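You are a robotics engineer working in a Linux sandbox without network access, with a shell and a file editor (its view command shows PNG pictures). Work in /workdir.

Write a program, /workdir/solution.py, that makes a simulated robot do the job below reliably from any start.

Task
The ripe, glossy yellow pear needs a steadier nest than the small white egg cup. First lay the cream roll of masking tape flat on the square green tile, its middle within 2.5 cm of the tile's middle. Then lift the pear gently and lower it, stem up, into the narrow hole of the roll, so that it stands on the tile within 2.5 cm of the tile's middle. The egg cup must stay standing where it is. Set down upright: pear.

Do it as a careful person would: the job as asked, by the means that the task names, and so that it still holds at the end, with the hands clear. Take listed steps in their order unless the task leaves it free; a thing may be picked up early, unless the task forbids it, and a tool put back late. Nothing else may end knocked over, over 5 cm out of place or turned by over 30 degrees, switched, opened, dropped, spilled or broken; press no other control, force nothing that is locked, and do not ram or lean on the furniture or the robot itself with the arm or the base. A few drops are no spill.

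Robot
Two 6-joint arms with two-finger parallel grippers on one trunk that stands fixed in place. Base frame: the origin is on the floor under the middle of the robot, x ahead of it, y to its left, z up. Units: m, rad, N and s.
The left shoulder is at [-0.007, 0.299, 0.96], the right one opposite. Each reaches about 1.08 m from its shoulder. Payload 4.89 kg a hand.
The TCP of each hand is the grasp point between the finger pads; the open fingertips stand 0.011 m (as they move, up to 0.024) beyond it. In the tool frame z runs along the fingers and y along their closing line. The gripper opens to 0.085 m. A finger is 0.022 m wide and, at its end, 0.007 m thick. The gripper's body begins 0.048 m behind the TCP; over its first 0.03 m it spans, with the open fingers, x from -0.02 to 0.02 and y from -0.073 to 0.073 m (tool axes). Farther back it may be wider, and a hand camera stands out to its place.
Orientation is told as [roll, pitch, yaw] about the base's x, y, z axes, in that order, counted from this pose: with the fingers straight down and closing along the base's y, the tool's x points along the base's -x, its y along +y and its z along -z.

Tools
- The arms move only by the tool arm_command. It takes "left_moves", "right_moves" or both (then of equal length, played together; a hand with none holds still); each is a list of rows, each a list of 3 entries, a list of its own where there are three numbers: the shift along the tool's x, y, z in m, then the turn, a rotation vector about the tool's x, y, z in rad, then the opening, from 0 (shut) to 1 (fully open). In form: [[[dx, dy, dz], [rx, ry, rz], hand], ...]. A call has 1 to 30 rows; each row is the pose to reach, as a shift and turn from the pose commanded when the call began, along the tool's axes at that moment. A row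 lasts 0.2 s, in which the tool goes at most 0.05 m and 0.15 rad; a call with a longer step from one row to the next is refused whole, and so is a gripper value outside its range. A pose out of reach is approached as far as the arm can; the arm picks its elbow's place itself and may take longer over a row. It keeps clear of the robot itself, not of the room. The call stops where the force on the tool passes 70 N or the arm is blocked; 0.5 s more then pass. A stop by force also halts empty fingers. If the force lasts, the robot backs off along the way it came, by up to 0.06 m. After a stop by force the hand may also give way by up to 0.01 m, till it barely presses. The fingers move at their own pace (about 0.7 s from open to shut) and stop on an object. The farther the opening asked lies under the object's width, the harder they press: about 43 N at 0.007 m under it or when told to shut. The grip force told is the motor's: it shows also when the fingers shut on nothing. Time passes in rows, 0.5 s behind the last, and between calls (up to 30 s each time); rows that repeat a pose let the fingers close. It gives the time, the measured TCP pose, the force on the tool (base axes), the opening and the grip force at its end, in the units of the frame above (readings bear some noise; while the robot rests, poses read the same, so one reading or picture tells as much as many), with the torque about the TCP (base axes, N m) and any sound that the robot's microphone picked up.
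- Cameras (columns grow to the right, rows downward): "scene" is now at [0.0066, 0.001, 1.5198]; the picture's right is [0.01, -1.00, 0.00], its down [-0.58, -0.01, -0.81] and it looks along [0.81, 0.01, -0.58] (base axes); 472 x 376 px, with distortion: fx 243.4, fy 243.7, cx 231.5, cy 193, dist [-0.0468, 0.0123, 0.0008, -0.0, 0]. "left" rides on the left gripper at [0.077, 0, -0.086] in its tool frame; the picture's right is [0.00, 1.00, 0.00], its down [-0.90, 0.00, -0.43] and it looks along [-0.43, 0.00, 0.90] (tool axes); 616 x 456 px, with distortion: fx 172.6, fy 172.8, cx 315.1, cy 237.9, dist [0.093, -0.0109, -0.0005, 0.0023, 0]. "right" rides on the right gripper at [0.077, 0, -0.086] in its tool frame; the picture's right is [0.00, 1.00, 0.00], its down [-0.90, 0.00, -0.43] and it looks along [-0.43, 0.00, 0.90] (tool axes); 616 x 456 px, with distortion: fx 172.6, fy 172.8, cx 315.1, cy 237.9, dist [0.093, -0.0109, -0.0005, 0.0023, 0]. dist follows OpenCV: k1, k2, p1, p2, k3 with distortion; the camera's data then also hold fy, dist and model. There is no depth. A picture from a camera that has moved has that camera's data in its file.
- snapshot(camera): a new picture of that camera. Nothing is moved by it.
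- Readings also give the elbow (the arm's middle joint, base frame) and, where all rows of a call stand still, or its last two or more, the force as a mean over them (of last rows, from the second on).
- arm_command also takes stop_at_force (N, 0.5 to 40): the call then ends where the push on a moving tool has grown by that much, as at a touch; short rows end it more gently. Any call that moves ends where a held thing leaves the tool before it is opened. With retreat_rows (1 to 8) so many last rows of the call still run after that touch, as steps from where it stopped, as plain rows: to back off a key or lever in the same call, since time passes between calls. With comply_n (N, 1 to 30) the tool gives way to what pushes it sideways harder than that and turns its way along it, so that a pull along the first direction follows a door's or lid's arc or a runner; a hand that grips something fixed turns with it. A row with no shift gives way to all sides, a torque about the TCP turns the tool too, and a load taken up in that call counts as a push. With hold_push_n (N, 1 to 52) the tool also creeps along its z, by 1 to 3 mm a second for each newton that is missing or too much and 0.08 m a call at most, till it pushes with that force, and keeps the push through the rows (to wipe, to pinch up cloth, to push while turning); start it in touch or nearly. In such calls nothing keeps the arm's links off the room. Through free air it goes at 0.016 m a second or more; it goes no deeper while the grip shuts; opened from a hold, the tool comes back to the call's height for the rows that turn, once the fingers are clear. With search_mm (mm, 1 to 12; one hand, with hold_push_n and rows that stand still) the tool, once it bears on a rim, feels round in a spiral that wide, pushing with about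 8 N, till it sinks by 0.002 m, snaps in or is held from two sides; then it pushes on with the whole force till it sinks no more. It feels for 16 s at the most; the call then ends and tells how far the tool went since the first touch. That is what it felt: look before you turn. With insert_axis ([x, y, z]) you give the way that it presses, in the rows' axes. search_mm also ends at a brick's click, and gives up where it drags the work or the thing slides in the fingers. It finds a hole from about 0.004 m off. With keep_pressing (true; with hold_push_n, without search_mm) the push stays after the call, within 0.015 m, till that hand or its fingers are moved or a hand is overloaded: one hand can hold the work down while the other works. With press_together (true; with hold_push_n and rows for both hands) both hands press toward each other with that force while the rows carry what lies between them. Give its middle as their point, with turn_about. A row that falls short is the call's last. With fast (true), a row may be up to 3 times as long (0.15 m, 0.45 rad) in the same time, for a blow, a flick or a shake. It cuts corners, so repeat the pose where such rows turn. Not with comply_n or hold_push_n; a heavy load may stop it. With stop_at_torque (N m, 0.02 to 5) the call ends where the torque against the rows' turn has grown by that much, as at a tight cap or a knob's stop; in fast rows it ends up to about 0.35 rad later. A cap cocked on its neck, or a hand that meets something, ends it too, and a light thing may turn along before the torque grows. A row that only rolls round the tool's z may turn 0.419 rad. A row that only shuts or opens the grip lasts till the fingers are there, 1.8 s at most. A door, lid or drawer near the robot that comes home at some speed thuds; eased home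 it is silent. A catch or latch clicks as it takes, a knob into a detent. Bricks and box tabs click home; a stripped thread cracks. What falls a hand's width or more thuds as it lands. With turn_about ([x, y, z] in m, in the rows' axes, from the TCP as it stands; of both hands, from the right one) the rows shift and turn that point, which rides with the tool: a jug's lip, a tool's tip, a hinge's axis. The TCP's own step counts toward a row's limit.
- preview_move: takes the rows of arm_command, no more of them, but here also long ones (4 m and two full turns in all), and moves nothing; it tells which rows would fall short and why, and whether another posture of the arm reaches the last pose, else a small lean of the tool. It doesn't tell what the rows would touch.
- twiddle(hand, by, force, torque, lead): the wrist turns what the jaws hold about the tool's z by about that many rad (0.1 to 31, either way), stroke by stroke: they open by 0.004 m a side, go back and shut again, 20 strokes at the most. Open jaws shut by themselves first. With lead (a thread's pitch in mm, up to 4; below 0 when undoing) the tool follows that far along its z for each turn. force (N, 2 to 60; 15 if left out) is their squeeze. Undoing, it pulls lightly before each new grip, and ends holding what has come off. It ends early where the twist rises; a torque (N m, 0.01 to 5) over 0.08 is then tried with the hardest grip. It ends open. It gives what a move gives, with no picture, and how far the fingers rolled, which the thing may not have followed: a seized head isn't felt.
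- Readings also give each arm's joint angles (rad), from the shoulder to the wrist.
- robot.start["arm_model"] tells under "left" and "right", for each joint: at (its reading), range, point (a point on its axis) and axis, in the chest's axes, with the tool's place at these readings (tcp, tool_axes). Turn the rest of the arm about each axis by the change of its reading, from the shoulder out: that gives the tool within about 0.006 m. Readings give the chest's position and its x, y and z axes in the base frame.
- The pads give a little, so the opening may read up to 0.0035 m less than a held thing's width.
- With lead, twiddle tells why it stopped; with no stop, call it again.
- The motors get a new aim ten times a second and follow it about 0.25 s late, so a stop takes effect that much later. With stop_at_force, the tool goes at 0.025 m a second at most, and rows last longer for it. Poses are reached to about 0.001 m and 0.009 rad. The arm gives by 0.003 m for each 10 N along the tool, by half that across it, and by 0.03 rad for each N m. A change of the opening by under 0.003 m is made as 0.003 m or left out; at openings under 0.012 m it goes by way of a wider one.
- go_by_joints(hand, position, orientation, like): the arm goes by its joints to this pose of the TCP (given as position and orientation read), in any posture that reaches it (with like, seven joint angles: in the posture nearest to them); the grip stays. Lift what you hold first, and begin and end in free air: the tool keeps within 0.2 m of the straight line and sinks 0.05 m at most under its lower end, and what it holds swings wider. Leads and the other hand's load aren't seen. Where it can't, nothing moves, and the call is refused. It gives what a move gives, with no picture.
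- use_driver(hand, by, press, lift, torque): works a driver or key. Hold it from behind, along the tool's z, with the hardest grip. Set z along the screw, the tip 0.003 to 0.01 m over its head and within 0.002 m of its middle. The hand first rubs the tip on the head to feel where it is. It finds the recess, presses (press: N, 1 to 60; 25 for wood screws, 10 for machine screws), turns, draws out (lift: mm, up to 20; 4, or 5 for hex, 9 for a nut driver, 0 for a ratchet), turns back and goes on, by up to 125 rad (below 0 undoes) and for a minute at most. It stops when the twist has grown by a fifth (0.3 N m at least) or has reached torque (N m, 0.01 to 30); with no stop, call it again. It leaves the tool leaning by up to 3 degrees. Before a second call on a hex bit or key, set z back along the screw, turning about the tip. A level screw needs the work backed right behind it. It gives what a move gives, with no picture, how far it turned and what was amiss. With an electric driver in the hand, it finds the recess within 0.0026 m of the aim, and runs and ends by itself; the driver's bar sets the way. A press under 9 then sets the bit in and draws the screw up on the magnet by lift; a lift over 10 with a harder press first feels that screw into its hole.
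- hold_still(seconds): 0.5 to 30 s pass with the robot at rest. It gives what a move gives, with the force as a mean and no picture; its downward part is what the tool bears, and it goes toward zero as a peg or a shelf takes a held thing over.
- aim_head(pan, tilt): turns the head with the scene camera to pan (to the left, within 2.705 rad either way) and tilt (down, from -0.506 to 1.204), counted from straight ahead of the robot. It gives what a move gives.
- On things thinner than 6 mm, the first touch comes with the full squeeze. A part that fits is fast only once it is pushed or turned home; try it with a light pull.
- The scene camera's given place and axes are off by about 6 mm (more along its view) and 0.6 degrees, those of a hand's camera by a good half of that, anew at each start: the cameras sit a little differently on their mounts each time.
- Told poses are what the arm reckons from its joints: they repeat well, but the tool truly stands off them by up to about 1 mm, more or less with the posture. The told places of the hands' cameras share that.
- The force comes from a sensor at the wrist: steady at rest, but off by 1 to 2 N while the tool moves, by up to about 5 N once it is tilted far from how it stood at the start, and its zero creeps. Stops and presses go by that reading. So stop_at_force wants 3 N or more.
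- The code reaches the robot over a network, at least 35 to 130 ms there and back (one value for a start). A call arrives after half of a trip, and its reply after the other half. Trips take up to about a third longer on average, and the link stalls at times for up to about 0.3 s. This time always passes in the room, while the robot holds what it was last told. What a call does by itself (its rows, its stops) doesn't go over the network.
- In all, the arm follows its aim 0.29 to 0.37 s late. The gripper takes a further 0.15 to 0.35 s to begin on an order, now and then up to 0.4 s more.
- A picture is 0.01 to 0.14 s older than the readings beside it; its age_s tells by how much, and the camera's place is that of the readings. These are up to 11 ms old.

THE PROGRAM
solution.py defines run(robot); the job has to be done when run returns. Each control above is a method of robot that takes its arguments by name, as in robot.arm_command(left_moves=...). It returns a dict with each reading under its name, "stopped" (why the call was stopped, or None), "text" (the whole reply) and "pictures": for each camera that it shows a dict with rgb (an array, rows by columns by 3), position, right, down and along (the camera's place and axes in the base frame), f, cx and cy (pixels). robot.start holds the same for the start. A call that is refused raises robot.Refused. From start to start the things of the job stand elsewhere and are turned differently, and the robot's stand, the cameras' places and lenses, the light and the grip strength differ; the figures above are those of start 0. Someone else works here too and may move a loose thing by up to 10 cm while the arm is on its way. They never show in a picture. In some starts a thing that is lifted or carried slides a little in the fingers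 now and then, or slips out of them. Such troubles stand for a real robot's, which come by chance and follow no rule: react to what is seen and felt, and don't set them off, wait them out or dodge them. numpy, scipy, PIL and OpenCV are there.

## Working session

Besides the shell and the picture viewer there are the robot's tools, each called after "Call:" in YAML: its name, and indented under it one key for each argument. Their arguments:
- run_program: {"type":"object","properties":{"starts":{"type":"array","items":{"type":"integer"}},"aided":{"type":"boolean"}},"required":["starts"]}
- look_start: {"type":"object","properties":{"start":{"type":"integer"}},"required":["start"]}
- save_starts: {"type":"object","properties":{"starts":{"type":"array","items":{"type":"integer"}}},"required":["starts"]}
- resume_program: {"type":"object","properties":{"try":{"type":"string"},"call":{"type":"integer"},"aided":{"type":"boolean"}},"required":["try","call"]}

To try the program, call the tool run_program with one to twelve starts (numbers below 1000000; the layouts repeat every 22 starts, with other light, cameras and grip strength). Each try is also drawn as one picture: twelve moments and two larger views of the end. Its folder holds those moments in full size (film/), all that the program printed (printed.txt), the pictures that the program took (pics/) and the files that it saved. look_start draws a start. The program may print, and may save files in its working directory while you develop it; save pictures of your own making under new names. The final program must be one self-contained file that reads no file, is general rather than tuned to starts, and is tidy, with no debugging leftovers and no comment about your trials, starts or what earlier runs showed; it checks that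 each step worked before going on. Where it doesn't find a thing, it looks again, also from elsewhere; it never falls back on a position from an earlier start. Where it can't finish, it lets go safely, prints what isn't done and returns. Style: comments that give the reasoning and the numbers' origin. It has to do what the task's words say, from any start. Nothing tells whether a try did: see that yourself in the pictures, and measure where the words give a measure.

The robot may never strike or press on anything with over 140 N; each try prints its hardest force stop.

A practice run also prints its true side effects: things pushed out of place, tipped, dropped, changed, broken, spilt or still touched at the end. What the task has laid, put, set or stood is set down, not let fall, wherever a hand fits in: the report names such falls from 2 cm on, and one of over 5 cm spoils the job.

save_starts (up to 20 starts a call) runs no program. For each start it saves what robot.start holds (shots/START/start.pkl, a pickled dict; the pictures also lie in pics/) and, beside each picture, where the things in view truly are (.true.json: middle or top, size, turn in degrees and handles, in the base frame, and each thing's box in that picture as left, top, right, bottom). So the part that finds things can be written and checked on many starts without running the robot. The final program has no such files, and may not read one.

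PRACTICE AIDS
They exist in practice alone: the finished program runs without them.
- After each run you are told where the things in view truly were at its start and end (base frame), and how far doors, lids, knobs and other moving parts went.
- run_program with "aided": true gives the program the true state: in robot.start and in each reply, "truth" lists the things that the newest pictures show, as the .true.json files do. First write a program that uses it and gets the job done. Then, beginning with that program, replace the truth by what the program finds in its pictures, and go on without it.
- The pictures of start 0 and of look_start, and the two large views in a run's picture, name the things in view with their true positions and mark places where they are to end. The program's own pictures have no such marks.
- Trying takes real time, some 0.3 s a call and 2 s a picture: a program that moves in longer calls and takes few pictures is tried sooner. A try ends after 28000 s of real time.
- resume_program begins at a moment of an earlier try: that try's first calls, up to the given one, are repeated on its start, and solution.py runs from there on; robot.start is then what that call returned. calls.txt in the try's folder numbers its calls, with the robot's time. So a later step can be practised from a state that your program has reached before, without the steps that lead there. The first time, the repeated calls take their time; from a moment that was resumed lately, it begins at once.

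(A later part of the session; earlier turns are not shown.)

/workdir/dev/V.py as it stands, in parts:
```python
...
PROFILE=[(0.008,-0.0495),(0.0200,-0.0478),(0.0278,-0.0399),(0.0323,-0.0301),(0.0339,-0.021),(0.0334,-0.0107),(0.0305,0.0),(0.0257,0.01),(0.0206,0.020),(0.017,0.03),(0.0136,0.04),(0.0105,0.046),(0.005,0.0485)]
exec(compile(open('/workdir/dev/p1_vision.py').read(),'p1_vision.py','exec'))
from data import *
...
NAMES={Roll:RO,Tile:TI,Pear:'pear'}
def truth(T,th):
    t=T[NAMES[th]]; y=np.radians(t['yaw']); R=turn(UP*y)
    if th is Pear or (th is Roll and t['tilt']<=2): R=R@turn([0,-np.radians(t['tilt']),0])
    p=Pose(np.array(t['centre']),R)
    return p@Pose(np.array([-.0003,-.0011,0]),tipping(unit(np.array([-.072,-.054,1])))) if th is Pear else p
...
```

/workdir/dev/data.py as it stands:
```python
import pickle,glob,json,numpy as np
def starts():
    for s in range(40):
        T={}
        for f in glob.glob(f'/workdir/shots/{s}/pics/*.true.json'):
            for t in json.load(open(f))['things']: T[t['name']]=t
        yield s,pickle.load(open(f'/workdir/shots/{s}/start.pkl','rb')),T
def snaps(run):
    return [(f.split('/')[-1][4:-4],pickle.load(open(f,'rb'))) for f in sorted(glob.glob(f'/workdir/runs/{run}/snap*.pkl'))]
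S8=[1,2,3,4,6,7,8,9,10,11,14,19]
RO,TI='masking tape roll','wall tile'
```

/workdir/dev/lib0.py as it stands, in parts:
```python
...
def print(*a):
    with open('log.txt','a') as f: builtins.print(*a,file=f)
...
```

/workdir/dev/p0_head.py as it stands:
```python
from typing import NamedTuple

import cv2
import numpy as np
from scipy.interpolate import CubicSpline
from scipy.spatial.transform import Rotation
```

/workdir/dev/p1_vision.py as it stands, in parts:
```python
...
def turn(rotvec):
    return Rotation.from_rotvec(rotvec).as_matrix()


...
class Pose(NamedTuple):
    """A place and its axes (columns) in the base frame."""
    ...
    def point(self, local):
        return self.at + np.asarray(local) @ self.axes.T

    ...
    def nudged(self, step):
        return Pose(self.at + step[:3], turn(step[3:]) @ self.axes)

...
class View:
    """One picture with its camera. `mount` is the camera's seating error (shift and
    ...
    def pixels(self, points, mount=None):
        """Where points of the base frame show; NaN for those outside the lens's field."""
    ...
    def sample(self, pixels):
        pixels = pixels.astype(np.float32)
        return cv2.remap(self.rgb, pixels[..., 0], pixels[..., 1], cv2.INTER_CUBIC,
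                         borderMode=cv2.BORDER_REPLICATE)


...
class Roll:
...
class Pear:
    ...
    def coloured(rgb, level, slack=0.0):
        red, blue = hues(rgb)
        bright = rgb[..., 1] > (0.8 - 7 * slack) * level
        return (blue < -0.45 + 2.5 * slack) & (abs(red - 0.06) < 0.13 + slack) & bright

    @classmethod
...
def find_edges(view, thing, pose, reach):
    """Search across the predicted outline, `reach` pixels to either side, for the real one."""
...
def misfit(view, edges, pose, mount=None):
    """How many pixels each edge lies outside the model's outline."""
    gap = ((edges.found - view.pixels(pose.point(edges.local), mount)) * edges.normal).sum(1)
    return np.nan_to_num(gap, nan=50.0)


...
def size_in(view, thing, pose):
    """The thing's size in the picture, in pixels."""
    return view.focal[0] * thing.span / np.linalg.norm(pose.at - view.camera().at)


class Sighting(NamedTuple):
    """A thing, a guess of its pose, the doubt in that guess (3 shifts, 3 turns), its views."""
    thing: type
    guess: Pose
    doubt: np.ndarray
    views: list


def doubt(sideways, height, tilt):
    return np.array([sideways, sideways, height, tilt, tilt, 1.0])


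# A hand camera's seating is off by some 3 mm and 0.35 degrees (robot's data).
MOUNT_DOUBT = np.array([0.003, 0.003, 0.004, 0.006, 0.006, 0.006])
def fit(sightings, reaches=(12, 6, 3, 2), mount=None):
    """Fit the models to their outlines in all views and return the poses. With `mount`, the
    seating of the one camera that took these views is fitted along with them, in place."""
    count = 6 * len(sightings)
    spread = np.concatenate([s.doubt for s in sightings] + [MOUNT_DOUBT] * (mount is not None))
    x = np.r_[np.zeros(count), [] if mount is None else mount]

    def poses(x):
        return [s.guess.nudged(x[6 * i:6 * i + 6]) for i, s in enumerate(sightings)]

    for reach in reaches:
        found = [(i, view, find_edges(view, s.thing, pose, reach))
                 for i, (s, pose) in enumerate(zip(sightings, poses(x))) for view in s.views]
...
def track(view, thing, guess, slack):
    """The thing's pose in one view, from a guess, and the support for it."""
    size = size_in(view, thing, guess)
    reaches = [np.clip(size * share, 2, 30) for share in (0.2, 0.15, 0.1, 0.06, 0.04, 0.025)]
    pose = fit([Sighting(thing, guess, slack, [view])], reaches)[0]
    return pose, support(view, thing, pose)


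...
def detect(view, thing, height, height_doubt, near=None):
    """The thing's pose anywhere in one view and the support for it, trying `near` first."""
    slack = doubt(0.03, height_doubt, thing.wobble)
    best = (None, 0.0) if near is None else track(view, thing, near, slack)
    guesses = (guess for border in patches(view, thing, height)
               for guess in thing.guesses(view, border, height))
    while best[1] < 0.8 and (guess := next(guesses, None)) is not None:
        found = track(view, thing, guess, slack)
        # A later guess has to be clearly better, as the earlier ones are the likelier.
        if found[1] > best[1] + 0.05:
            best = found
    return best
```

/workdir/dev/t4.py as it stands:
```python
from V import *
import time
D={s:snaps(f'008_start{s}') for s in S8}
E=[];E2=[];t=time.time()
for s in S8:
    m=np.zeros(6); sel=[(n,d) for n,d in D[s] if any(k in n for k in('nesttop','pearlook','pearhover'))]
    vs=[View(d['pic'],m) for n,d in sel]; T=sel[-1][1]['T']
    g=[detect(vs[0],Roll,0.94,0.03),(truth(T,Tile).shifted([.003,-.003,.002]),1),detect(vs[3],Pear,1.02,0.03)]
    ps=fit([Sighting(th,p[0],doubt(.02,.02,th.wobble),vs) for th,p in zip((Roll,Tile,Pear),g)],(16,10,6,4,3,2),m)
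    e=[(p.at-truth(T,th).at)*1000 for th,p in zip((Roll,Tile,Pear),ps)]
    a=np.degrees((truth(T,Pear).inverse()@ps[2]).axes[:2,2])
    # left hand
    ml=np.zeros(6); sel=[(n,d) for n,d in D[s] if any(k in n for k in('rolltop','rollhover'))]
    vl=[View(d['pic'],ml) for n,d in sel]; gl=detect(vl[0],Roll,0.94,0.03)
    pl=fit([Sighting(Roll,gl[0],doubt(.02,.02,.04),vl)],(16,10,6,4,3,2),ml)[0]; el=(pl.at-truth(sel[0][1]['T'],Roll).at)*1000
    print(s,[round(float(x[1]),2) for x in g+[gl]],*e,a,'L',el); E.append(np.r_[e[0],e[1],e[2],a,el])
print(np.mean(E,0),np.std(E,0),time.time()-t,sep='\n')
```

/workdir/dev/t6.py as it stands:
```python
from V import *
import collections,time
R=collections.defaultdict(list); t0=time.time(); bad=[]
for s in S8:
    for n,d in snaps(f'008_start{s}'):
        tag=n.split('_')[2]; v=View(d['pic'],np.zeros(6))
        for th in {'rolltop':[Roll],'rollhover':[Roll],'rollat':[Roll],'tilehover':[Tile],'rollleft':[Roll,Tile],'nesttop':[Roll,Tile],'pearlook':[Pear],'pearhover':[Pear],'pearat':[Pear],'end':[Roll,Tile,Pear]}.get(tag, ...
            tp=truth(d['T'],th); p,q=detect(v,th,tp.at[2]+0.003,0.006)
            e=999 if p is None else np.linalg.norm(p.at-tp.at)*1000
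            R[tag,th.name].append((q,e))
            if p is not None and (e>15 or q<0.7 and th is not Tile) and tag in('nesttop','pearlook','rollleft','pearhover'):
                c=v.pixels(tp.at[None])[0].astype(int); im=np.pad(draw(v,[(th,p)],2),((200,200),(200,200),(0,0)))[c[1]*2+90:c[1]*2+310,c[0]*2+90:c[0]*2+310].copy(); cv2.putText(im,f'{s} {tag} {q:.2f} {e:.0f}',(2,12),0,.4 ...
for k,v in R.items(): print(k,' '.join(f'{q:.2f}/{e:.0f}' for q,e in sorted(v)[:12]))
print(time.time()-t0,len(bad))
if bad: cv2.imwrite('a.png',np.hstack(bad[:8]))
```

View /workdir/dev/a.jpg

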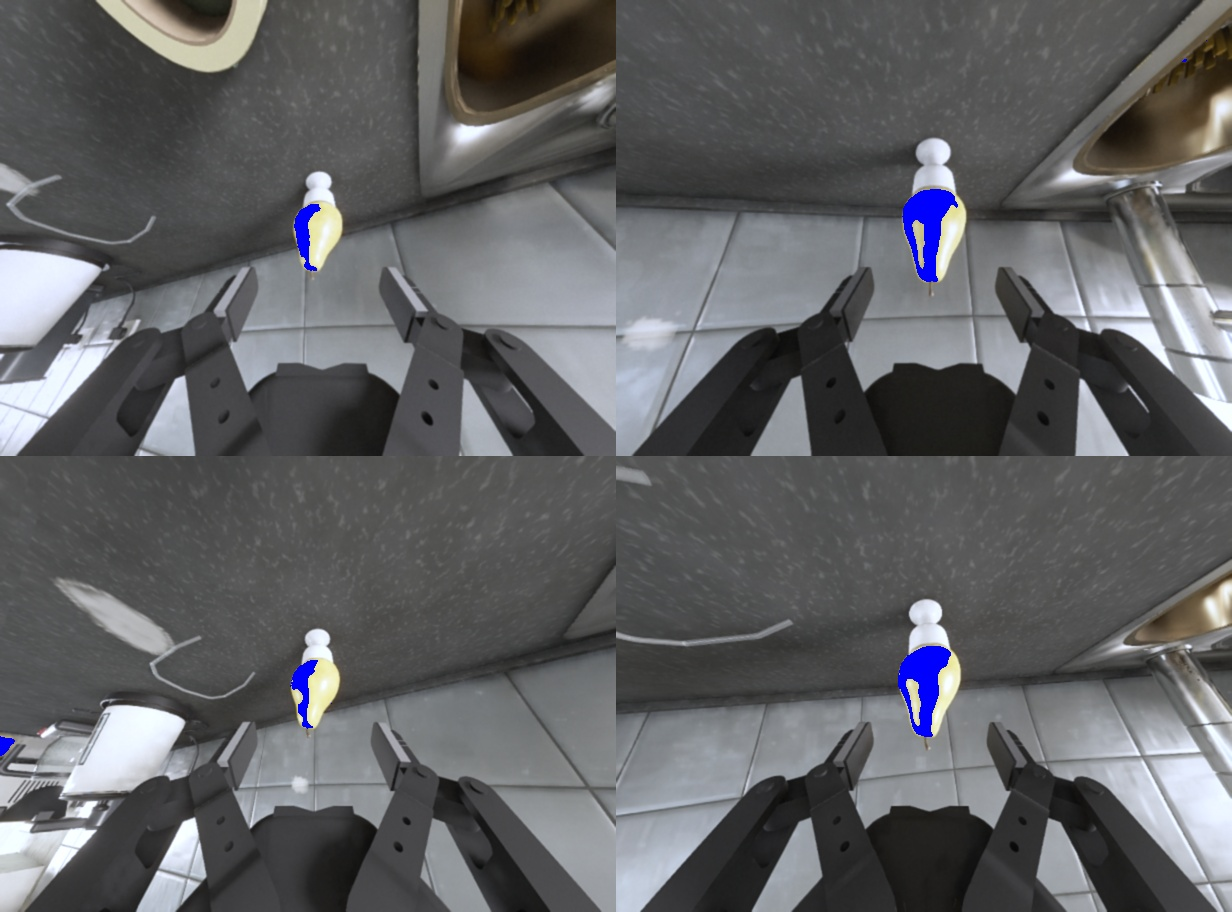

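```bash
cd /workdir/dev; cat > t8.py <<'E'
from V import *
np.set_printoptions(precision=1,suppress=True,linewidth=220)
ims=[]
for s in S8:
    for n,d in snaps(f'008_start{s}'):
        if 'rolltop' not in n and 'nesttop' not in n: continue
        v=View(d['pic'],np.zeros(6)); tp=truth(d['T'],Roll)
        p,q=detect(v,Roll,tp.at[2]+0.003,0.03)
        e=find_edges(v,Roll,p,4); g=misfit(v,e,p); r=np.hypot(*e.local[:,:2].T)
        mm=1000*Roll.span/size_in(v,Roll,p)
        print(s,n[3:],round(q,2),(p.at-tp.at)*1000,'tilt %.1f'%np.degrees(p.tilt),'outer %.2f inner %.2f px; mm/px %.2f'%(np.median(g[r>.045]),np.median(g[r<.045]),mm),d['T'][RO]['size'])
E
python3 t8.py
```

```text
1 left_rolltop 1.0 [-3.7 -1.3  1.3] tilt 1.6 outer -0.20 inner 0.57 px; mm/px 1.27 [0.104, 0.099, 0.05]
1 right_nesttop 0.99 [-2.3  3.   1.6] tilt 1.1 outer -0.56 inner 0.68 px; mm/px 1.59 [0.104, 0.099, 0.05]
2 left_rolltop 1.0 [-3.2 -0.4  2.3] tilt 0.3 outer -0.44 inner 0.55 px; mm/px 1.27 [0.104, 0.099, 0.05]
2 right_nesttop 0.99 [0.6 2.  1.5] tilt 1.4 outer -0.02 inner 0.45 px; mm/px 1.60 [0.104, 0.099, 0.05]
3 left_rolltop 0.31 [-0.2 -2.3  3.9] tilt 1.0 outer -2.00 inner 1.89 px; mm/px 1.26 [0.104, 0.099, 0.05]
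3 right_nesttop 0.48 [ 3.4 -1.1  1.3] tilt 0.8 outer -1.56 inner 1.20 px; mm/px 1.59 [0.104, 0.099, 0.05]
4 left_rolltop 0.62 [-2.8 -2.2  4. ] tilt 1.4 outer -1.73 inner 1.10 px; mm/px 1.25 [0.104, 0.099, 0.05]
4 right_nesttop 1.0 [0.2 4.8 3.9] tilt 0.5 outer -0.04 inner 0.34 px; mm/px 1.58 [0.104, 0.099, 0.05]
6 left_rolltop 0.17 [-1.2 -1.1  3.5] tilt 1.3 outer -2.29 inner 1.86 px; mm/px 1.27 [0.104, 0.099, 0.05]
6 right_nesttop 0.99 [-0.9 -3.   2.5] tilt 0.9 outer -0.65 inner 0.51 px; mm/px 1.58 [0.104, 0.099, 0.05]
7 left_rolltop 0.11 [12.6  2.4  7. ] tilt 0.1 outer -1.08 inner 0.11 px; mm/px 1.26 [0.104, 0.099, 0.05]
7 right_nesttop 0.98 [1.9 2.4 2.5] tilt 0.5 outer -0.57 inner 0.81 px; mm/px 1.58 [0.104, 0.099, 0.05]
8 left_rolltop 0.91 [-5.5  0.9  0.9] tilt 1.4 outer -1.36 inner 0.85 px; mm/px 1.28 [0.104, 0.099, 0.05]
8 right_nesttop 0.95 [ 1.9  1.4 -4.8] tilt 1.2 outer 0.41 inner 0.00 px; mm/px 1.73 [0.104, 0.099, 0.05]
9 left_rolltop 0.59 [-3.2 -1.9  2.5] tilt 0.5 outer -1.70 inner 1.26 px; mm/px 1.26 [0.104, 0.099, 0.05]
9 right_nesttop 1.0 [-5.5  1.6  3.8] tilt 1.0 outer -0.47 inner 0.46 px; mm/px 1.57 [0.104, 0.099, 0.05]
10 left_rolltop 0.86 [ 4.5 -1.8 -1. ] tilt 1.8 outer -0.98 inner 0.57 px; mm/px 1.30 [0.104, 0.099, 0.05]
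10 right_nesttop 1.0 [-3.1 -6.6  1.2] tilt 1.1 outer -0.27 inner 0.14 px; mm/px 1.58 [0.104, 0.099, 0.05]
11 left_rolltop 1.0 [-1.1 -0.2  8.6] tilt 1.5 outer -0.38 inner 0.35 px; mm/px 1.23 [0.104, 0.099, 0.05]
11 right_nesttop 1.0 [-1.   1.2 -2.2] tilt 1.0 outer 0.04 inner 0.08 px; mm/px 1.66 [0.104, 0.099, 0.05]
14 left_rolltop 0.74 [-1.6 -1.2 -1.8] tilt 1.4 outer -1.20 inner 0.59 px; mm/px 1.29 [0.104, 0.099, 0.05]
14 right_nesttop 0.99 [-7.7 -3.4  6.4] tilt 1.7 outer -0.61 inner 0.58 px; mm/px 1.55 [0.104, 0.099, 0.05]
19 left_rolltop 1.0 [-5.3 -0.7  5.8] tilt 1.3 outer -0.52 inner 0.76 px; mm/px 1.25 [0.104, 0.099, 0.05]
19 right_nesttop 0.92 [-1.1 -5.5  5.3] tilt 0.6 outer -0.65 inner 0.92 px; mm/px 1.56 [0.104, 0.099, 0.05]
```

```bash
cd /workdir/dev; cat > t9.py <<'E'
from V import *
np.set_printoptions(precision=0,suppress=True,linewidth=250)
ims=[]
for s,tag in ((1,'rolltop'),(6,'rolltop'),(7,'rolltop'),(3,'rolltop'),(3,'nesttop'),(6,'nesttop')):
    for n,d in snaps(f'008_start{s}'):
        if tag not in n: continue
        v=View(d['pic'],np.zeros(6)); tp=truth(d['T'],Roll)
        p,q=detect(v,Roll,tp.at[2]+0.003,0.03)
        a=np.linspace(0,6.28,36); rs=np.arange(0.030,0.061,0.0015)
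        P=np.array([v.pixels(p.point(np.c_[r*np.cos(a),r*np.sin(a),0*a+0.025])) for r in rs])
        c=v.sample(P); print(s,tag,np.median(c[...,0],1))
        cc=v.pixels(tp.at[None])[0].astype(int); im=d['pic']['rgb'][cc[1]-60:cc[1]+60,cc[0]-60:cc[0]+60,::-1]; ims.append(cv2.resize(im,None,fx=2.5,fy=2.5,interpolation=cv2.INTER_NEAREST))
print(rs*1000)
cv2.imwrite('a.png',np.hstack(ims))
E
python3 t9.py
```

```text
1 rolltop [ 58.  71.  86. 104. 117. 153. 207. 245. 254. 254. 254. 254. 254. 254. 233. 153. 120. 118. 117. 121. 122.]
6 rolltop [ 51.  68.  79.  94. 127. 172. 206. 214. 213. 213. 213. 214. 211. 163.  98.  88.  88.  91.  90.  92.  93.]
7 rolltop [177. 145. 117.  99.  96.  96.  99. 104. 109. 106. 109. 111. 109. 113. 106. 109. 111. 113. 112. 112. 112.]
3 rolltop [ 58.  74.  87. 108. 139. 182. 216. 227. 227. 226. 226. 226. 221. 177. 122. 101.  99. 102. 103. 103. 104.]
3 nesttop [ 53.  66.  88.  99. 120. 161. 199. 212. 210. 210. 210. 211. 210. 180. 104.  76.  76.  76.  77.  79.  78.]
6 nesttop [ 42.  53.  70.  78.  92. 122. 164. 195. 200. 199. 199. 199. 200. 195. 149.  89.  74.  74.  73.  73.  75.]
[30. 32. 33. 34. 36. 38. 39. 41. 42. 44. 45. 47. 48. 50. 51. 53. 54. 56. 57. 59. 60.]
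```

View /workdir/dev/a.png

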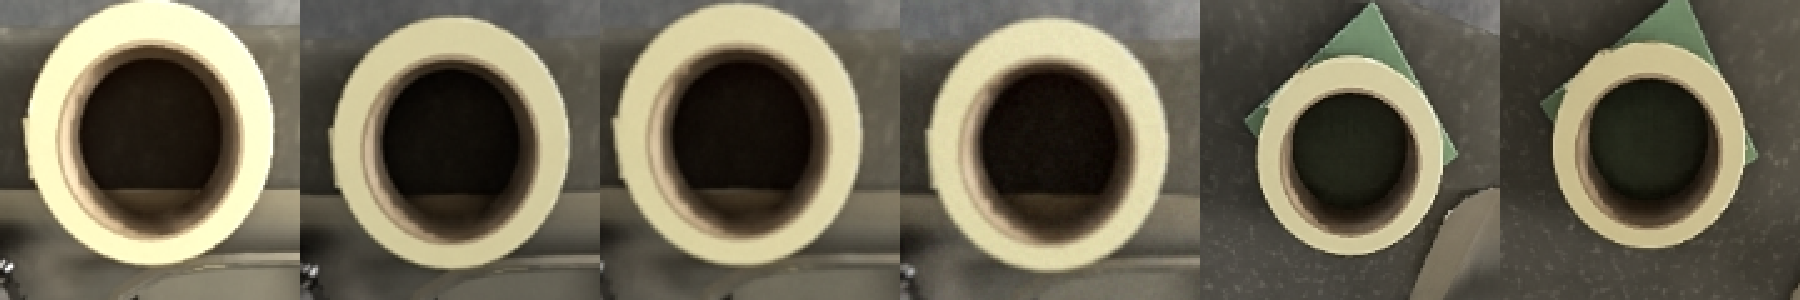

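```bash
cd /workdir/dev; python3 - <<'E'
s=open('p1_vision.py').read()
s=s.replace("""        return Pose(self.at + step[:3], turn(step[3:]) @ self.axes)""","""        \"\"\"Shifted along the base's axes and turned about its own.\"\"\"
        return Pose(self.at + step[:3], self.axes @ turn(step[3:]))""")
s=s.replace('''class Sighting(NamedTuple):
    """A thing, a guess of its pose, the doubt in that guess (3 shifts, 3 turns), its views."""
    thing: type
    guess: Pose
    doubt: np.ndarray
    views: list


def doubt(sideways, height, tilt):
    return np.array([sideways, sideways, height, tilt, tilt, 1.0])
''','''class Sighting(NamedTuple):
    """A thing, a guess of its pose, the doubt in that guess (sideways, height, tilt), its views."""
    thing: type
    guess: Pose
    doubt: tuple
    views: list

    @property
    def spread(self):
        # Only the tile looks different when it is spun about its own axis.
        sideways, height, tilt = self.doubt
        return [sideways, sideways, height, tilt, tilt, 1.0 if self.thing is Tile else 1e-6]
''')
s=s.replace("[s.doubt for s in sightings]","[s.spread for s in sightings]")
s=s.replace("slack = doubt(0.03, height_doubt, thing.wobble)","slack = (0.03, height_doubt, thing.wobble)")
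s=s.replace('''        bright = rgb[..., 1] > (0.8 - 7 * slack) * level
        return (blue < -0.45 + 2.5 * slack) & (abs(red - 0.06) < 0.13 + slack) & bright
''','''        # The glossy skin pales where it mirrors the window, so the brighter, the less yellow.
        limit = np.interp(rgb[..., 1], (140, 235), (-0.45, -0.2))
        bright = rgb[..., 1] > (0.8 - 7 * slack) * level
        return (blue < limit + 2.5 * slack) & (abs(red - 0.06) < 0.13 + slack) & bright
''')
open('p1_vision.py','w').write(s)
t=open('t4.py').read().replace("doubt(.02,.02,th.wobble)","(.02,.02,th.wobble)").replace("doubt(.02,.02,.04)","(.02,.02,.04)")
open('t4.py','w').write(t)
E
python3 t6.py; python3 t4.py; cat t1.py; python3 t1.py
```

```text
('rolltop', 'roll') 1.00/3 1.00/4 1.00/4 1.00/5 1.00/5 1.00/6 1.00/6 1.00/6 1.00/7 1.00/7 1.00/7 1.00/8
('rollhover', 'roll') 0.16/225 0.95/5 0.96/3 0.96/6 0.97/3 0.97/5 0.97/6 0.97/7 0.97/4 0.97/7 0.97/8 0.98/2
('rollat', 'roll') 0.09/288 0.21/39 0.27/60 0.27/79 0.28/105 0.30/125 0.32/93 0.32/98 0.32/134 0.33/112 0.50/580068 0.77/5
('tilehover', 'tile') 0.50/2 0.50/3 0.50/6 0.53/5 0.53/6 0.55/7 0.57/9 0.57/10 0.60/5 0.60/5 0.65/8 0.68/6
('rollleft', 'roll') 0.97/2 0.99/4 0.99/6 1.00/2 1.00/5 1.00/5 1.00/6 1.00/6 1.00/7 1.00/7 1.00/8 1.00/10
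('rollleft', 'tile') 0.00/999 0.30/5 0.30/6 0.33/2 0.35/3 0.40/7 0.42/4 0.42/6 0.45/4 0.45/6 0.45/9 0.50/8
('nesttop', 'roll') 0.97/2 0.97/3 0.99/3 0.99/4 0.99/5 0.99/6 0.99/8 1.00/2 1.00/4 1.00/5 1.00/7 1.00/10
('nesttop', 'tile') 0.20/4 0.23/2 0.23/4 0.23/5 0.23/6 0.23/7 0.33/4 0.33/4 0.33/5 0.33/6 0.33/6 0.33/8
('pearlook', 'pear') 0.65/6 0.74/7 0.74/7 0.78/10 0.78/7 0.81/3 0.82/11 0.85/8 0.85/24 0.86/5 0.87/8 0.88/6
('pearhover', 'pear') 0.74/13 0.75/4 0.76/8 0.85/7 0.88/8 0.95/5 0.95/6 0.97/3 0.99/6 1.00/4 1.00/8 1.00/9
('pearat', 'pear') 0.71/4 0.80/6 0.84/3 0.84/5 0.87/11 0.90/5 0.92/9 0.92/3 0.93/9 0.94/4 0.94/3 1.00/5
('end', 'roll') 0.20/48 0.82/7 0.83/4
('end', 'tile') 0.30/4 0.33/4 0.45/8
('end', 'pear') 0.65/438 0.76/334 0.81/170
12.486150741577148 2
1 [0.99, 1.0, 0.51, 1.0] [-2.4  1.6 -3.3] [-2.7  0.4 -1.3] [ 7.7  0.7 -8.6] [ 3.3 -2.8] L [-2.1 -1.7 -0.4]
2 [0.99, 1.0, 0.74, 1.0] [1.6 0.6 1. ] [ 1.5 -1.   1.5] [-0.  -0.4  2.9] [0.8 0. ] L [-2.1  0.4  0.5]
3 [1.0, 1.0, 0.53, 1.0] [ 0.9  0.7 -2. ] [ 0.1  0.7 -1.6] [ 4.4 -0.4 -2.8] [ 1.5 -1.4] L [-0.9 -2.2  0.1]
4 [0.98, 1.0, 0.99, 1.0] [ 0.9  2.  -0.4] [ 0.5  2.4 -0.2] [0.2 2.6 0.9] [ 0.3 -1.1] L [-1.6 -2.4  0. ]
6 [0.98, 1.0, 0.97, 1.0] [-1.8 -0.2 -1.9] [-1.5 -0.6 -1.2] [-1.3 -0.3 -1. ] [0.4 0.1] L [-0.6 -0.6  0.5]
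7 [1.0, 1.0, 0.98, 1.0] [ 0.3  1.8 -1.2] [ 0.3  2.  -0.1] [-0.3  2.4 -0.4] [-0.7 -1.5] L [-1.9 -6.4 -0.4]
8 [0.96, 1.0, 1.0, 1.0] [-0.2 -0.4 -3.2] [-0.4 -0.3 -3.6] [ 0.6  0.8 -3.2] [-0.1 -0.8] L [-2.2 -0.1  0.6]
9 [1.0, 1.0, 1.0, 1.0] [ 1.7 -0.  -1.2] [ 1.7 -0.5 -0.6] [-0.9  0.4  0.2] [ 0.2 -0.8] L [-2.3 -1.6 -0.2]
10 [1.0, 1.0, 1.0, 1.0] [ 1.3 -1.5 -2.7] [ 1.3 -1.6 -1.9] [ 0.9 -1.  -1.2] [ 0.  -0.4] L [ 1.9 -1.7  0.1]
11 [1.0, 1.0, 1.0, 1.0] [-0.3  0.7 -0.3] [-0.5  0.1  0.1] [-0.7  0.4 -0.8] [-1.3 -0.3] L [-1.2 -1.1  0.5]
14 [0.99, 1.0, 0.89, 1.0] [-0.6 -0.5  1.1] [-0.7 -0.1  0.7] [-1.1 -0.9  1.3] [ 1.7 -0.7] L [ 0.2 -1.7 -0.9]
19 [1.0, 1.0, 0.86, 1.0] [-0.  -0.3 -1.5] [-0.4  0.1 -1. ] [ 0.3  0.8 -0.1] [-0.2 -0.6] L [-1.5 -0.4 -0.5]
[ 0.1  0.4 -1.3 -0.1  0.1 -0.8  0.8  0.4 -1.1  0.5 -0.9 -1.2 -1.6 -0. ]
[1.2 1.  1.4 1.2 1.1 1.3 2.5 1.1 2.8 1.2 0.8 1.2 1.7 0.5]
9.4531831741333
from V import *
import time
t=time.time()
for s,d,T in starts():
    v=View(d['pictures']['scene'],np.zeros(6)); o=f'{s:2d}'
    for th in (Roll,Tile,Pear):
        p,q=detect(v,th,0.9+th.rise,0.05)
        o+=f' | {th.name} {q:.2f} '+('' if p is None else str(((p.at-truth(T,th).at)*1000).round().astype(int))).ljust(16)
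    print(o)
print(time.time()-t)
 0 | roll 1.00 [-3 -6  6]       | tile 1.00 [-8 -2 14]       | pear 1.00 [18 -8 -1]      
 1 | roll 1.00 [5 4 4]          | tile 1.00 [ 29   4 -11]    | pear 1.00 [39  2 -8]      
 2 | roll 1.00 [ 2 -7 -1]       | tile 1.00 [ 16  -5 -11]    | pear 1.00 [ 1 -6  1]      
 3 | roll 1.00 [ 4 -9  4]       | tile 1.00 [ 3 -8  3]       | pear 0.96 [  7 -12   3]   
 4 | roll 0.98 [ 5 11 -2]       | tile 1.00 [13 10 -7]       | pear 0.68 [ 4 14 -1]      
 5 | roll 1.00 [ 9 10  4]       | tile 1.00 [22  9 -7]       | pear 1.00 [22  7 -4]      
 6 | roll 1.00 [ 6 10  0]       | tile 1.00 [ 16   8 -11]    | pear 0.84 [ 56  -2 -36]   
 7 | roll 1.00 [-9 -3 -1]       | tile 1.00 [ 1 -2 -5]       | pear 0.79 [ 46 -10 -27]   
 8 | roll 1.00 [-13  14 -12]    | tile 1.00 [  6  17 -24]    | pear 0.87 [-16  22  -5]   
 9 | roll 1.00 [ 5  3 -3]       | tile 1.00 [ 16   2 -11]    | pear 1.00 [ 19  -3 -12]   
10 | roll 1.00 [ 0 11  8]       | tile 1.00 [ 0 10  2]       | pear 1.00 [2 8 5]         
11 | roll 1.00 [ 2 -2  1]       | tile 1.00 [-2 -1  2]       | pear 1.00 [ 1 -1 -1]      
12 | roll 1.00 [2 0 6]          | tile 1.00 [ 8 -1  0]       | pear 0.84 [ 8 -6  1]      
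13 | roll 1.00 [-2  7  9]       | tile 1.00 [5 9 6]          | pear 1.00 [29 -1 -3]      
14 | roll 1.00 [-3  2  9]       | tile 1.00 [ 5  4 -2]       | pear 1.00 [4 2 0]         
15 | roll 1.00 [ 9 -1  1]       | tile 0.97 [7 1 0]          | pear 1.00 [22 -4 -7]      
16 | roll 1.00 [ 4 -4 -4]       | tile 1.00 [ 21  -7 -18]    | pear 1.00 [ 1 -4 -7]      
17 | roll 1.00 [12  3  6]       | tile 1.00 [14  6  9]       | pear 1.00 [44 -3 -3]      
18 | roll 1.00 [3 6 2]          | tile 1.00 [ 8  8 -6]       | pear 1.00 [11  7 -7]      
19 | roll 1.00 [7 3 1]          | tile 1.00 [13  2 -1]       | pear 0.85 [ 291 -118 -189]
20 | roll 1.00 [ -2  -7 -11]    | tile 1.00 [ 3 -4 -7]       | pear 0.81 [ 53 -11 -35]   
21 | roll 1.00 [-8  2  4]       | tile 1.00 [-2  6  2]       | pear 0.92 [ 2619  -604 -1461]
22 | roll 1.00 [6 6 2]          | tile 1.00 [8 6 3]          | pear 0.82 [ 38  -5 -19]   
23 | roll 1.00 [ 0 -2  7]       | tile 1.00 [11  0  6]       | pear 1.00 [37 -3 -2]      
24 | roll 1.00 [ 3 10 -6]       | tile 1.00 [ 19  12 -16]    | pear 1.00 [ 8 10 -6]      
25 | roll 1.00 [-14   2  -8]    | tile 1.00 [ -5   2 -11]    | pear 0.85 [1584 -409 -929]
26 | roll 1.00 [ 5 -5 -4]       | tile 1.00 [ 8 -6 -5]       | pear 1.00 [ 3 -4 -2]      
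27 | roll 1.00 [-3 -1 -1]       | tile 1.00 [ 7 -1 -3]       | pear 1.00 [17 -3 -5]      
28 | roll 1.00 [ -5   4 -11]    | tile 1.00 [  2   4 -17]    | pear 0.92 [ 146  -58 -119]
29 | roll 0.97 [ 5 -5  7]       | tile 1.00 [10 -4  2]       | pear 0.00                 
30 | roll 1.00 [ 4 11  4]       | tile 1.00 [18 12 -6]       | pear 0.86 [18  5 -8]      
31 | roll 0.99 [ 4 -7  6]       | tile 1.00 [ 10 -11  -3]    | pear 0.98 [ 12 -21  -9]   
32 | roll 1.00 [-8  7  3]       | tile 1.00 [-7 11  2]       | pear 1.00 [ 5 10 -6]      
33 | roll 1.00 [2 3 5]          | tile 1.00 [ 9  4 -2]       | pear 1.00 [4 6 0]         
34 | roll 1.00 [-1  4 -9]       | tile 1.00 [  9   3 -12]    | pear 1.00 [ 3  5 -3]      
35 | roll 1.00 [-4  3  2]       | tile 1.00 [4 3 2]          | pear 0.96 [ 45 -18 -15]   
36 | roll 1.00 [ 2 -1  4]       | tile 1.00 [ 6 -3  2]       | pear 1.00 [15 -8 -2]      
37 | roll 1.00 [5 5 0]          | tile 1.00 [5 7 2]          | pear 1.00 [24 -1 -8]      
38 | roll 1.00 [3 0 4]          | tile 1.00 [10 -1 -3]       | pear 0.93 [ 17 -15 -18]   
39 | roll 1.00 [ 5  8 -8]       | tile 1.00 [  7  10 -10]    | pear 1.00 [-14  17   3]   
5.135467290878296
```

```bash
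cd /workdir/dev; python3 - <<'E'
from V import *
np.set_printoptions(precision=3,suppress=True,linewidth=200)
L=[];R=[];C=[];H=[]
for s,d,T in starts():
    L.append(np.r_[d['left_position'],d['left_orientation']]);R.append(np.r_[d['right_position'],d['right_orientation']]);C.append(d['chest position']);H.append(d['head pan, tilt'])
    if s==0:
        m=d['arm_model']
        for side in ('left','right'):
            print(side,m[side].keys() if isinstance(m[side],dict) else type(m[side]))
            for j in m[side]['joints']: print('  ',j)
        print([ (k,T[k].get('centre'),T[k].get('size')) for k in T])
for A in (L,R,C,H): print(np.min(A,0),np.max(A,0))
import collections
for tag,ths in (('tilehover',[Roll]),('rolllift',[Roll]),('rolldown',[Roll]),('rollat',[Roll]),('nesthover',[Roll,Tile,Pear]),('peargrip',[Pear]),('pearlift',[Pear]),('end',[Roll,Tile,Pear])):
  for th in ths:
    o=[]
    for s in S8:
        for n,d in snaps(f'008_start{s}'):
            if n.endswith(tag):
                v=View(d['pic'],np.zeros(6)); tp=truth(d['T'],th)
                if th is Pear: g=Pose(tp.at,np.eye(3))
                else: g=Pose(tp.at,np.eye(3) if th is Roll else tp.axes)
                p,q=track(v,th,g,(0.01,0.01,0.2 if th is not Tile else .02)); o.append(f"{q:.2f}/{np.linalg.norm(p.at-tp.at)*1000:.0f}/{np.degrees(p.tilt):.0f}:{d['T'][NAMES[th]]['tilt']}")
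    print(tag,th.name,*o[:13])
E
```

```text
left dict_keys(['at', 'range', 'point', 'axis', 'slides', 'tcp', 'tool_axes'])Traceback (most recent call last):
  File "<stdin>", line 10, in <module>
KeyError: 'joints'
```

```bash
cd /workdir/dev; cat > t10.py <<'E'
from V import *
np.set_printoptions(precision=3,suppress=True,linewidth=200)
L=[];R=[];C=[];H=[]
for s,d,T in starts():
    L.append(np.r_[d['left_position'],d['left_orientation']]);R.append(np.r_[d['right_position'],d['right_orientation']]);C.append(d['chest position']);H.append(d['head pan, tilt'])
    if s==0:
        m=d['arm_model']['right']
        for k in m: print(k,np.round(np.array(m[k],float),3).tolist())
        print([ (k,T[k].get('centre'),T[k].get('size')) for k in T])
for A in (L,R,C,H): print(np.min(A,0),np.max(A,0))
for tag,ths in (('tilehover',[Roll]),('rolldown',[Roll]),('rollat',[Roll]),('nesthover',[Roll,Tile,Pear]),('peargrip',[Pear]),('end',[Roll,Tile,Pear])):
  for th in ths:
    o=[]
    for s in S8:
        for n,d in snaps(f'008_start{s}'):
            if n.endswith(tag):
                v=View(d['pic'],np.zeros(6)); tp=truth(d['T'],th)
                g=Pose(tp.at,tp.axes if th is Tile else np.eye(3))
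                p,q=track(v,th,g,(0.01,0.01,0.2 if th is not Tile else .02)); o.append(f"{q:.2f}/{np.linalg.norm(p.at-tp.at)*1000:.0f}/{np.degrees(p.tilt):.0f}:{d['T'][NAMES[th]]['tilt']}")
    print(tag,th.name,*o[:12])
E
python3 t10.py
```

```text
at [0.017, -0.126, 0.0, 1.467, 1.343, 1.57, 0.014]
range [[-2.967, 2.967], [-1.658, 1.955], [0.0, 0.0], [0.035, 2.862], [-1.152, 4.765], [-2.967, 2.967], [-3.054, 3.054]]
point [[0.06, -0.42, 0.0], [0.058, -0.282, 0.0], [0.058, -0.282, 0.0], [0.006, -0.414, 0.422], [0.388, -0.408, 0.511], [0.386, -0.281, 0.511], [0.486, -0.279, 0.411]]
axis [[0.0, 0.0, 1.0], [-0.016, 1.0, 0.0], [0.0, 0.0, 0.0], [-0.016, 1.0, 0.0], [0.016, -1.0, 0.0], [-1.0, -0.016, -0.001], [0.001, 0.001, -1.0]]
slides [0.0, 0.0, 0.0, 0.0, 0.0, 0.0, 0.0]
tcp [0.486, -0.279, 0.269]
tool_axes [[-1.0, -0.002, -0.001], [-0.002, 1.0, 0.001], [0.001, 0.001, -1.0]]
[('masking tape roll', [0.696, 0.225, 0.947], [0.104, 0.099, 0.05]), ('wall tile', [0.698, -0.194, 0.924], [0.1, 0.1, 0.008]), ('pear', [0.816, -0.199, 1.028], [0.069, 0.068, 0.097]), ('egg cup', [0.82, -0.203, 0.951], [0.05, 0.05, 0.062])]
[ 0.355  0.038  1.19  -0.002 -0.004 -0.005] [0.528 0.265 1.295 0.002 0.002 0.004]
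[ 0.361 -0.381  1.188 -0.004 -0.002 -0.002] [ 0.56  -0.125  1.296  0.005  0.002  0.005]
[-0.   -0.    0.96] [0.   0.   0.96]
[-0.204  0.45 ] [0.19  0.894]
tilehover roll 0.54/5/7:4 0.54/6/7:4 0.65/8/8:8 0.51/9/9:5 0.62/10/5:5 0.50/12/7:4 0.44/12/9:6 0.57/8/18:20 0.68/12/7:6 0.47/11/12:5 0.65/11/17:18 0.65/2/16:17
rolldown roll 0.72/3/4:4 0.68/2/4:4 0.70/8/8:7 0.69/7/4:4 0.73/11/6:6 0.68/8/4:4 0.68/6/6:6 0.57/8/18:20 0.76/12/6:5 0.62/3/7:4 0.63/10/16:17 0.71/2/14:15
rollat roll 0.78/3/3:2 0.76/2/2:2 0.77/5/2:2 0.77/4/2:2 0.76/7/2:2 0.74/7/3:2 0.74/5/2:2 0.77/5/2:2 0.74/9/3:2 0.77/7/3:2 0.75/8/2:2 0.75/6/2:2
nesthover roll 0.77/4/1:0 0.74/3/1:0 0.77/4/1:0 0.72/4/1:0 0.99/11/1:0 0.99/6/1:0 1.00/3/1:0 0.99/4/1:0 0.98/3/2:1 0.94/5/1:0 0.97/6/1:0 0.99/3/1:0
nesthover tile 0.33/4/0:0 0.33/4/0:0 0.33/4/0:0 0.33/4/0:0 0.53/10/0:0 0.33/5/0:0 0.53/3/0:0 0.47/4/0:0 0.53/4/1:1 0.38/6/0:0 0.30/6/0:0 0.35/2/0:0
nesthover pear 0.94/5/5:1 0.91/5/8:1 0.78/4/7:0 0.81/4/6:0 0.17/11/12:112 0.41/15/39:110 0.21/5/13:110 0.85/10/24:38 0.47/8/29:104 0.55/21/36:112 0.99/5/12:13 0.66/22/38:107
peargrip pear 0.92/5/13:8 0.81/5/11:7 0.89/14/16:8 0.77/6/10:7 0.81/5/11:6 0.80/3/8:7 0.95/3/3:7 0.89/8/5:6 0.93/8/8:9 0.98/5/4:7 0.83/4/10:7 0.69/5/20:17
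end roll 0.83/4/0:0 0.84/3/1:0 0.82/7/0:0
end tile 0.33/4/0:0 0.30/4/0:0 0.45/7/0:0
end pear 0.36/18/8:0 0.37/14/7:0 0.56/23/28:0
```

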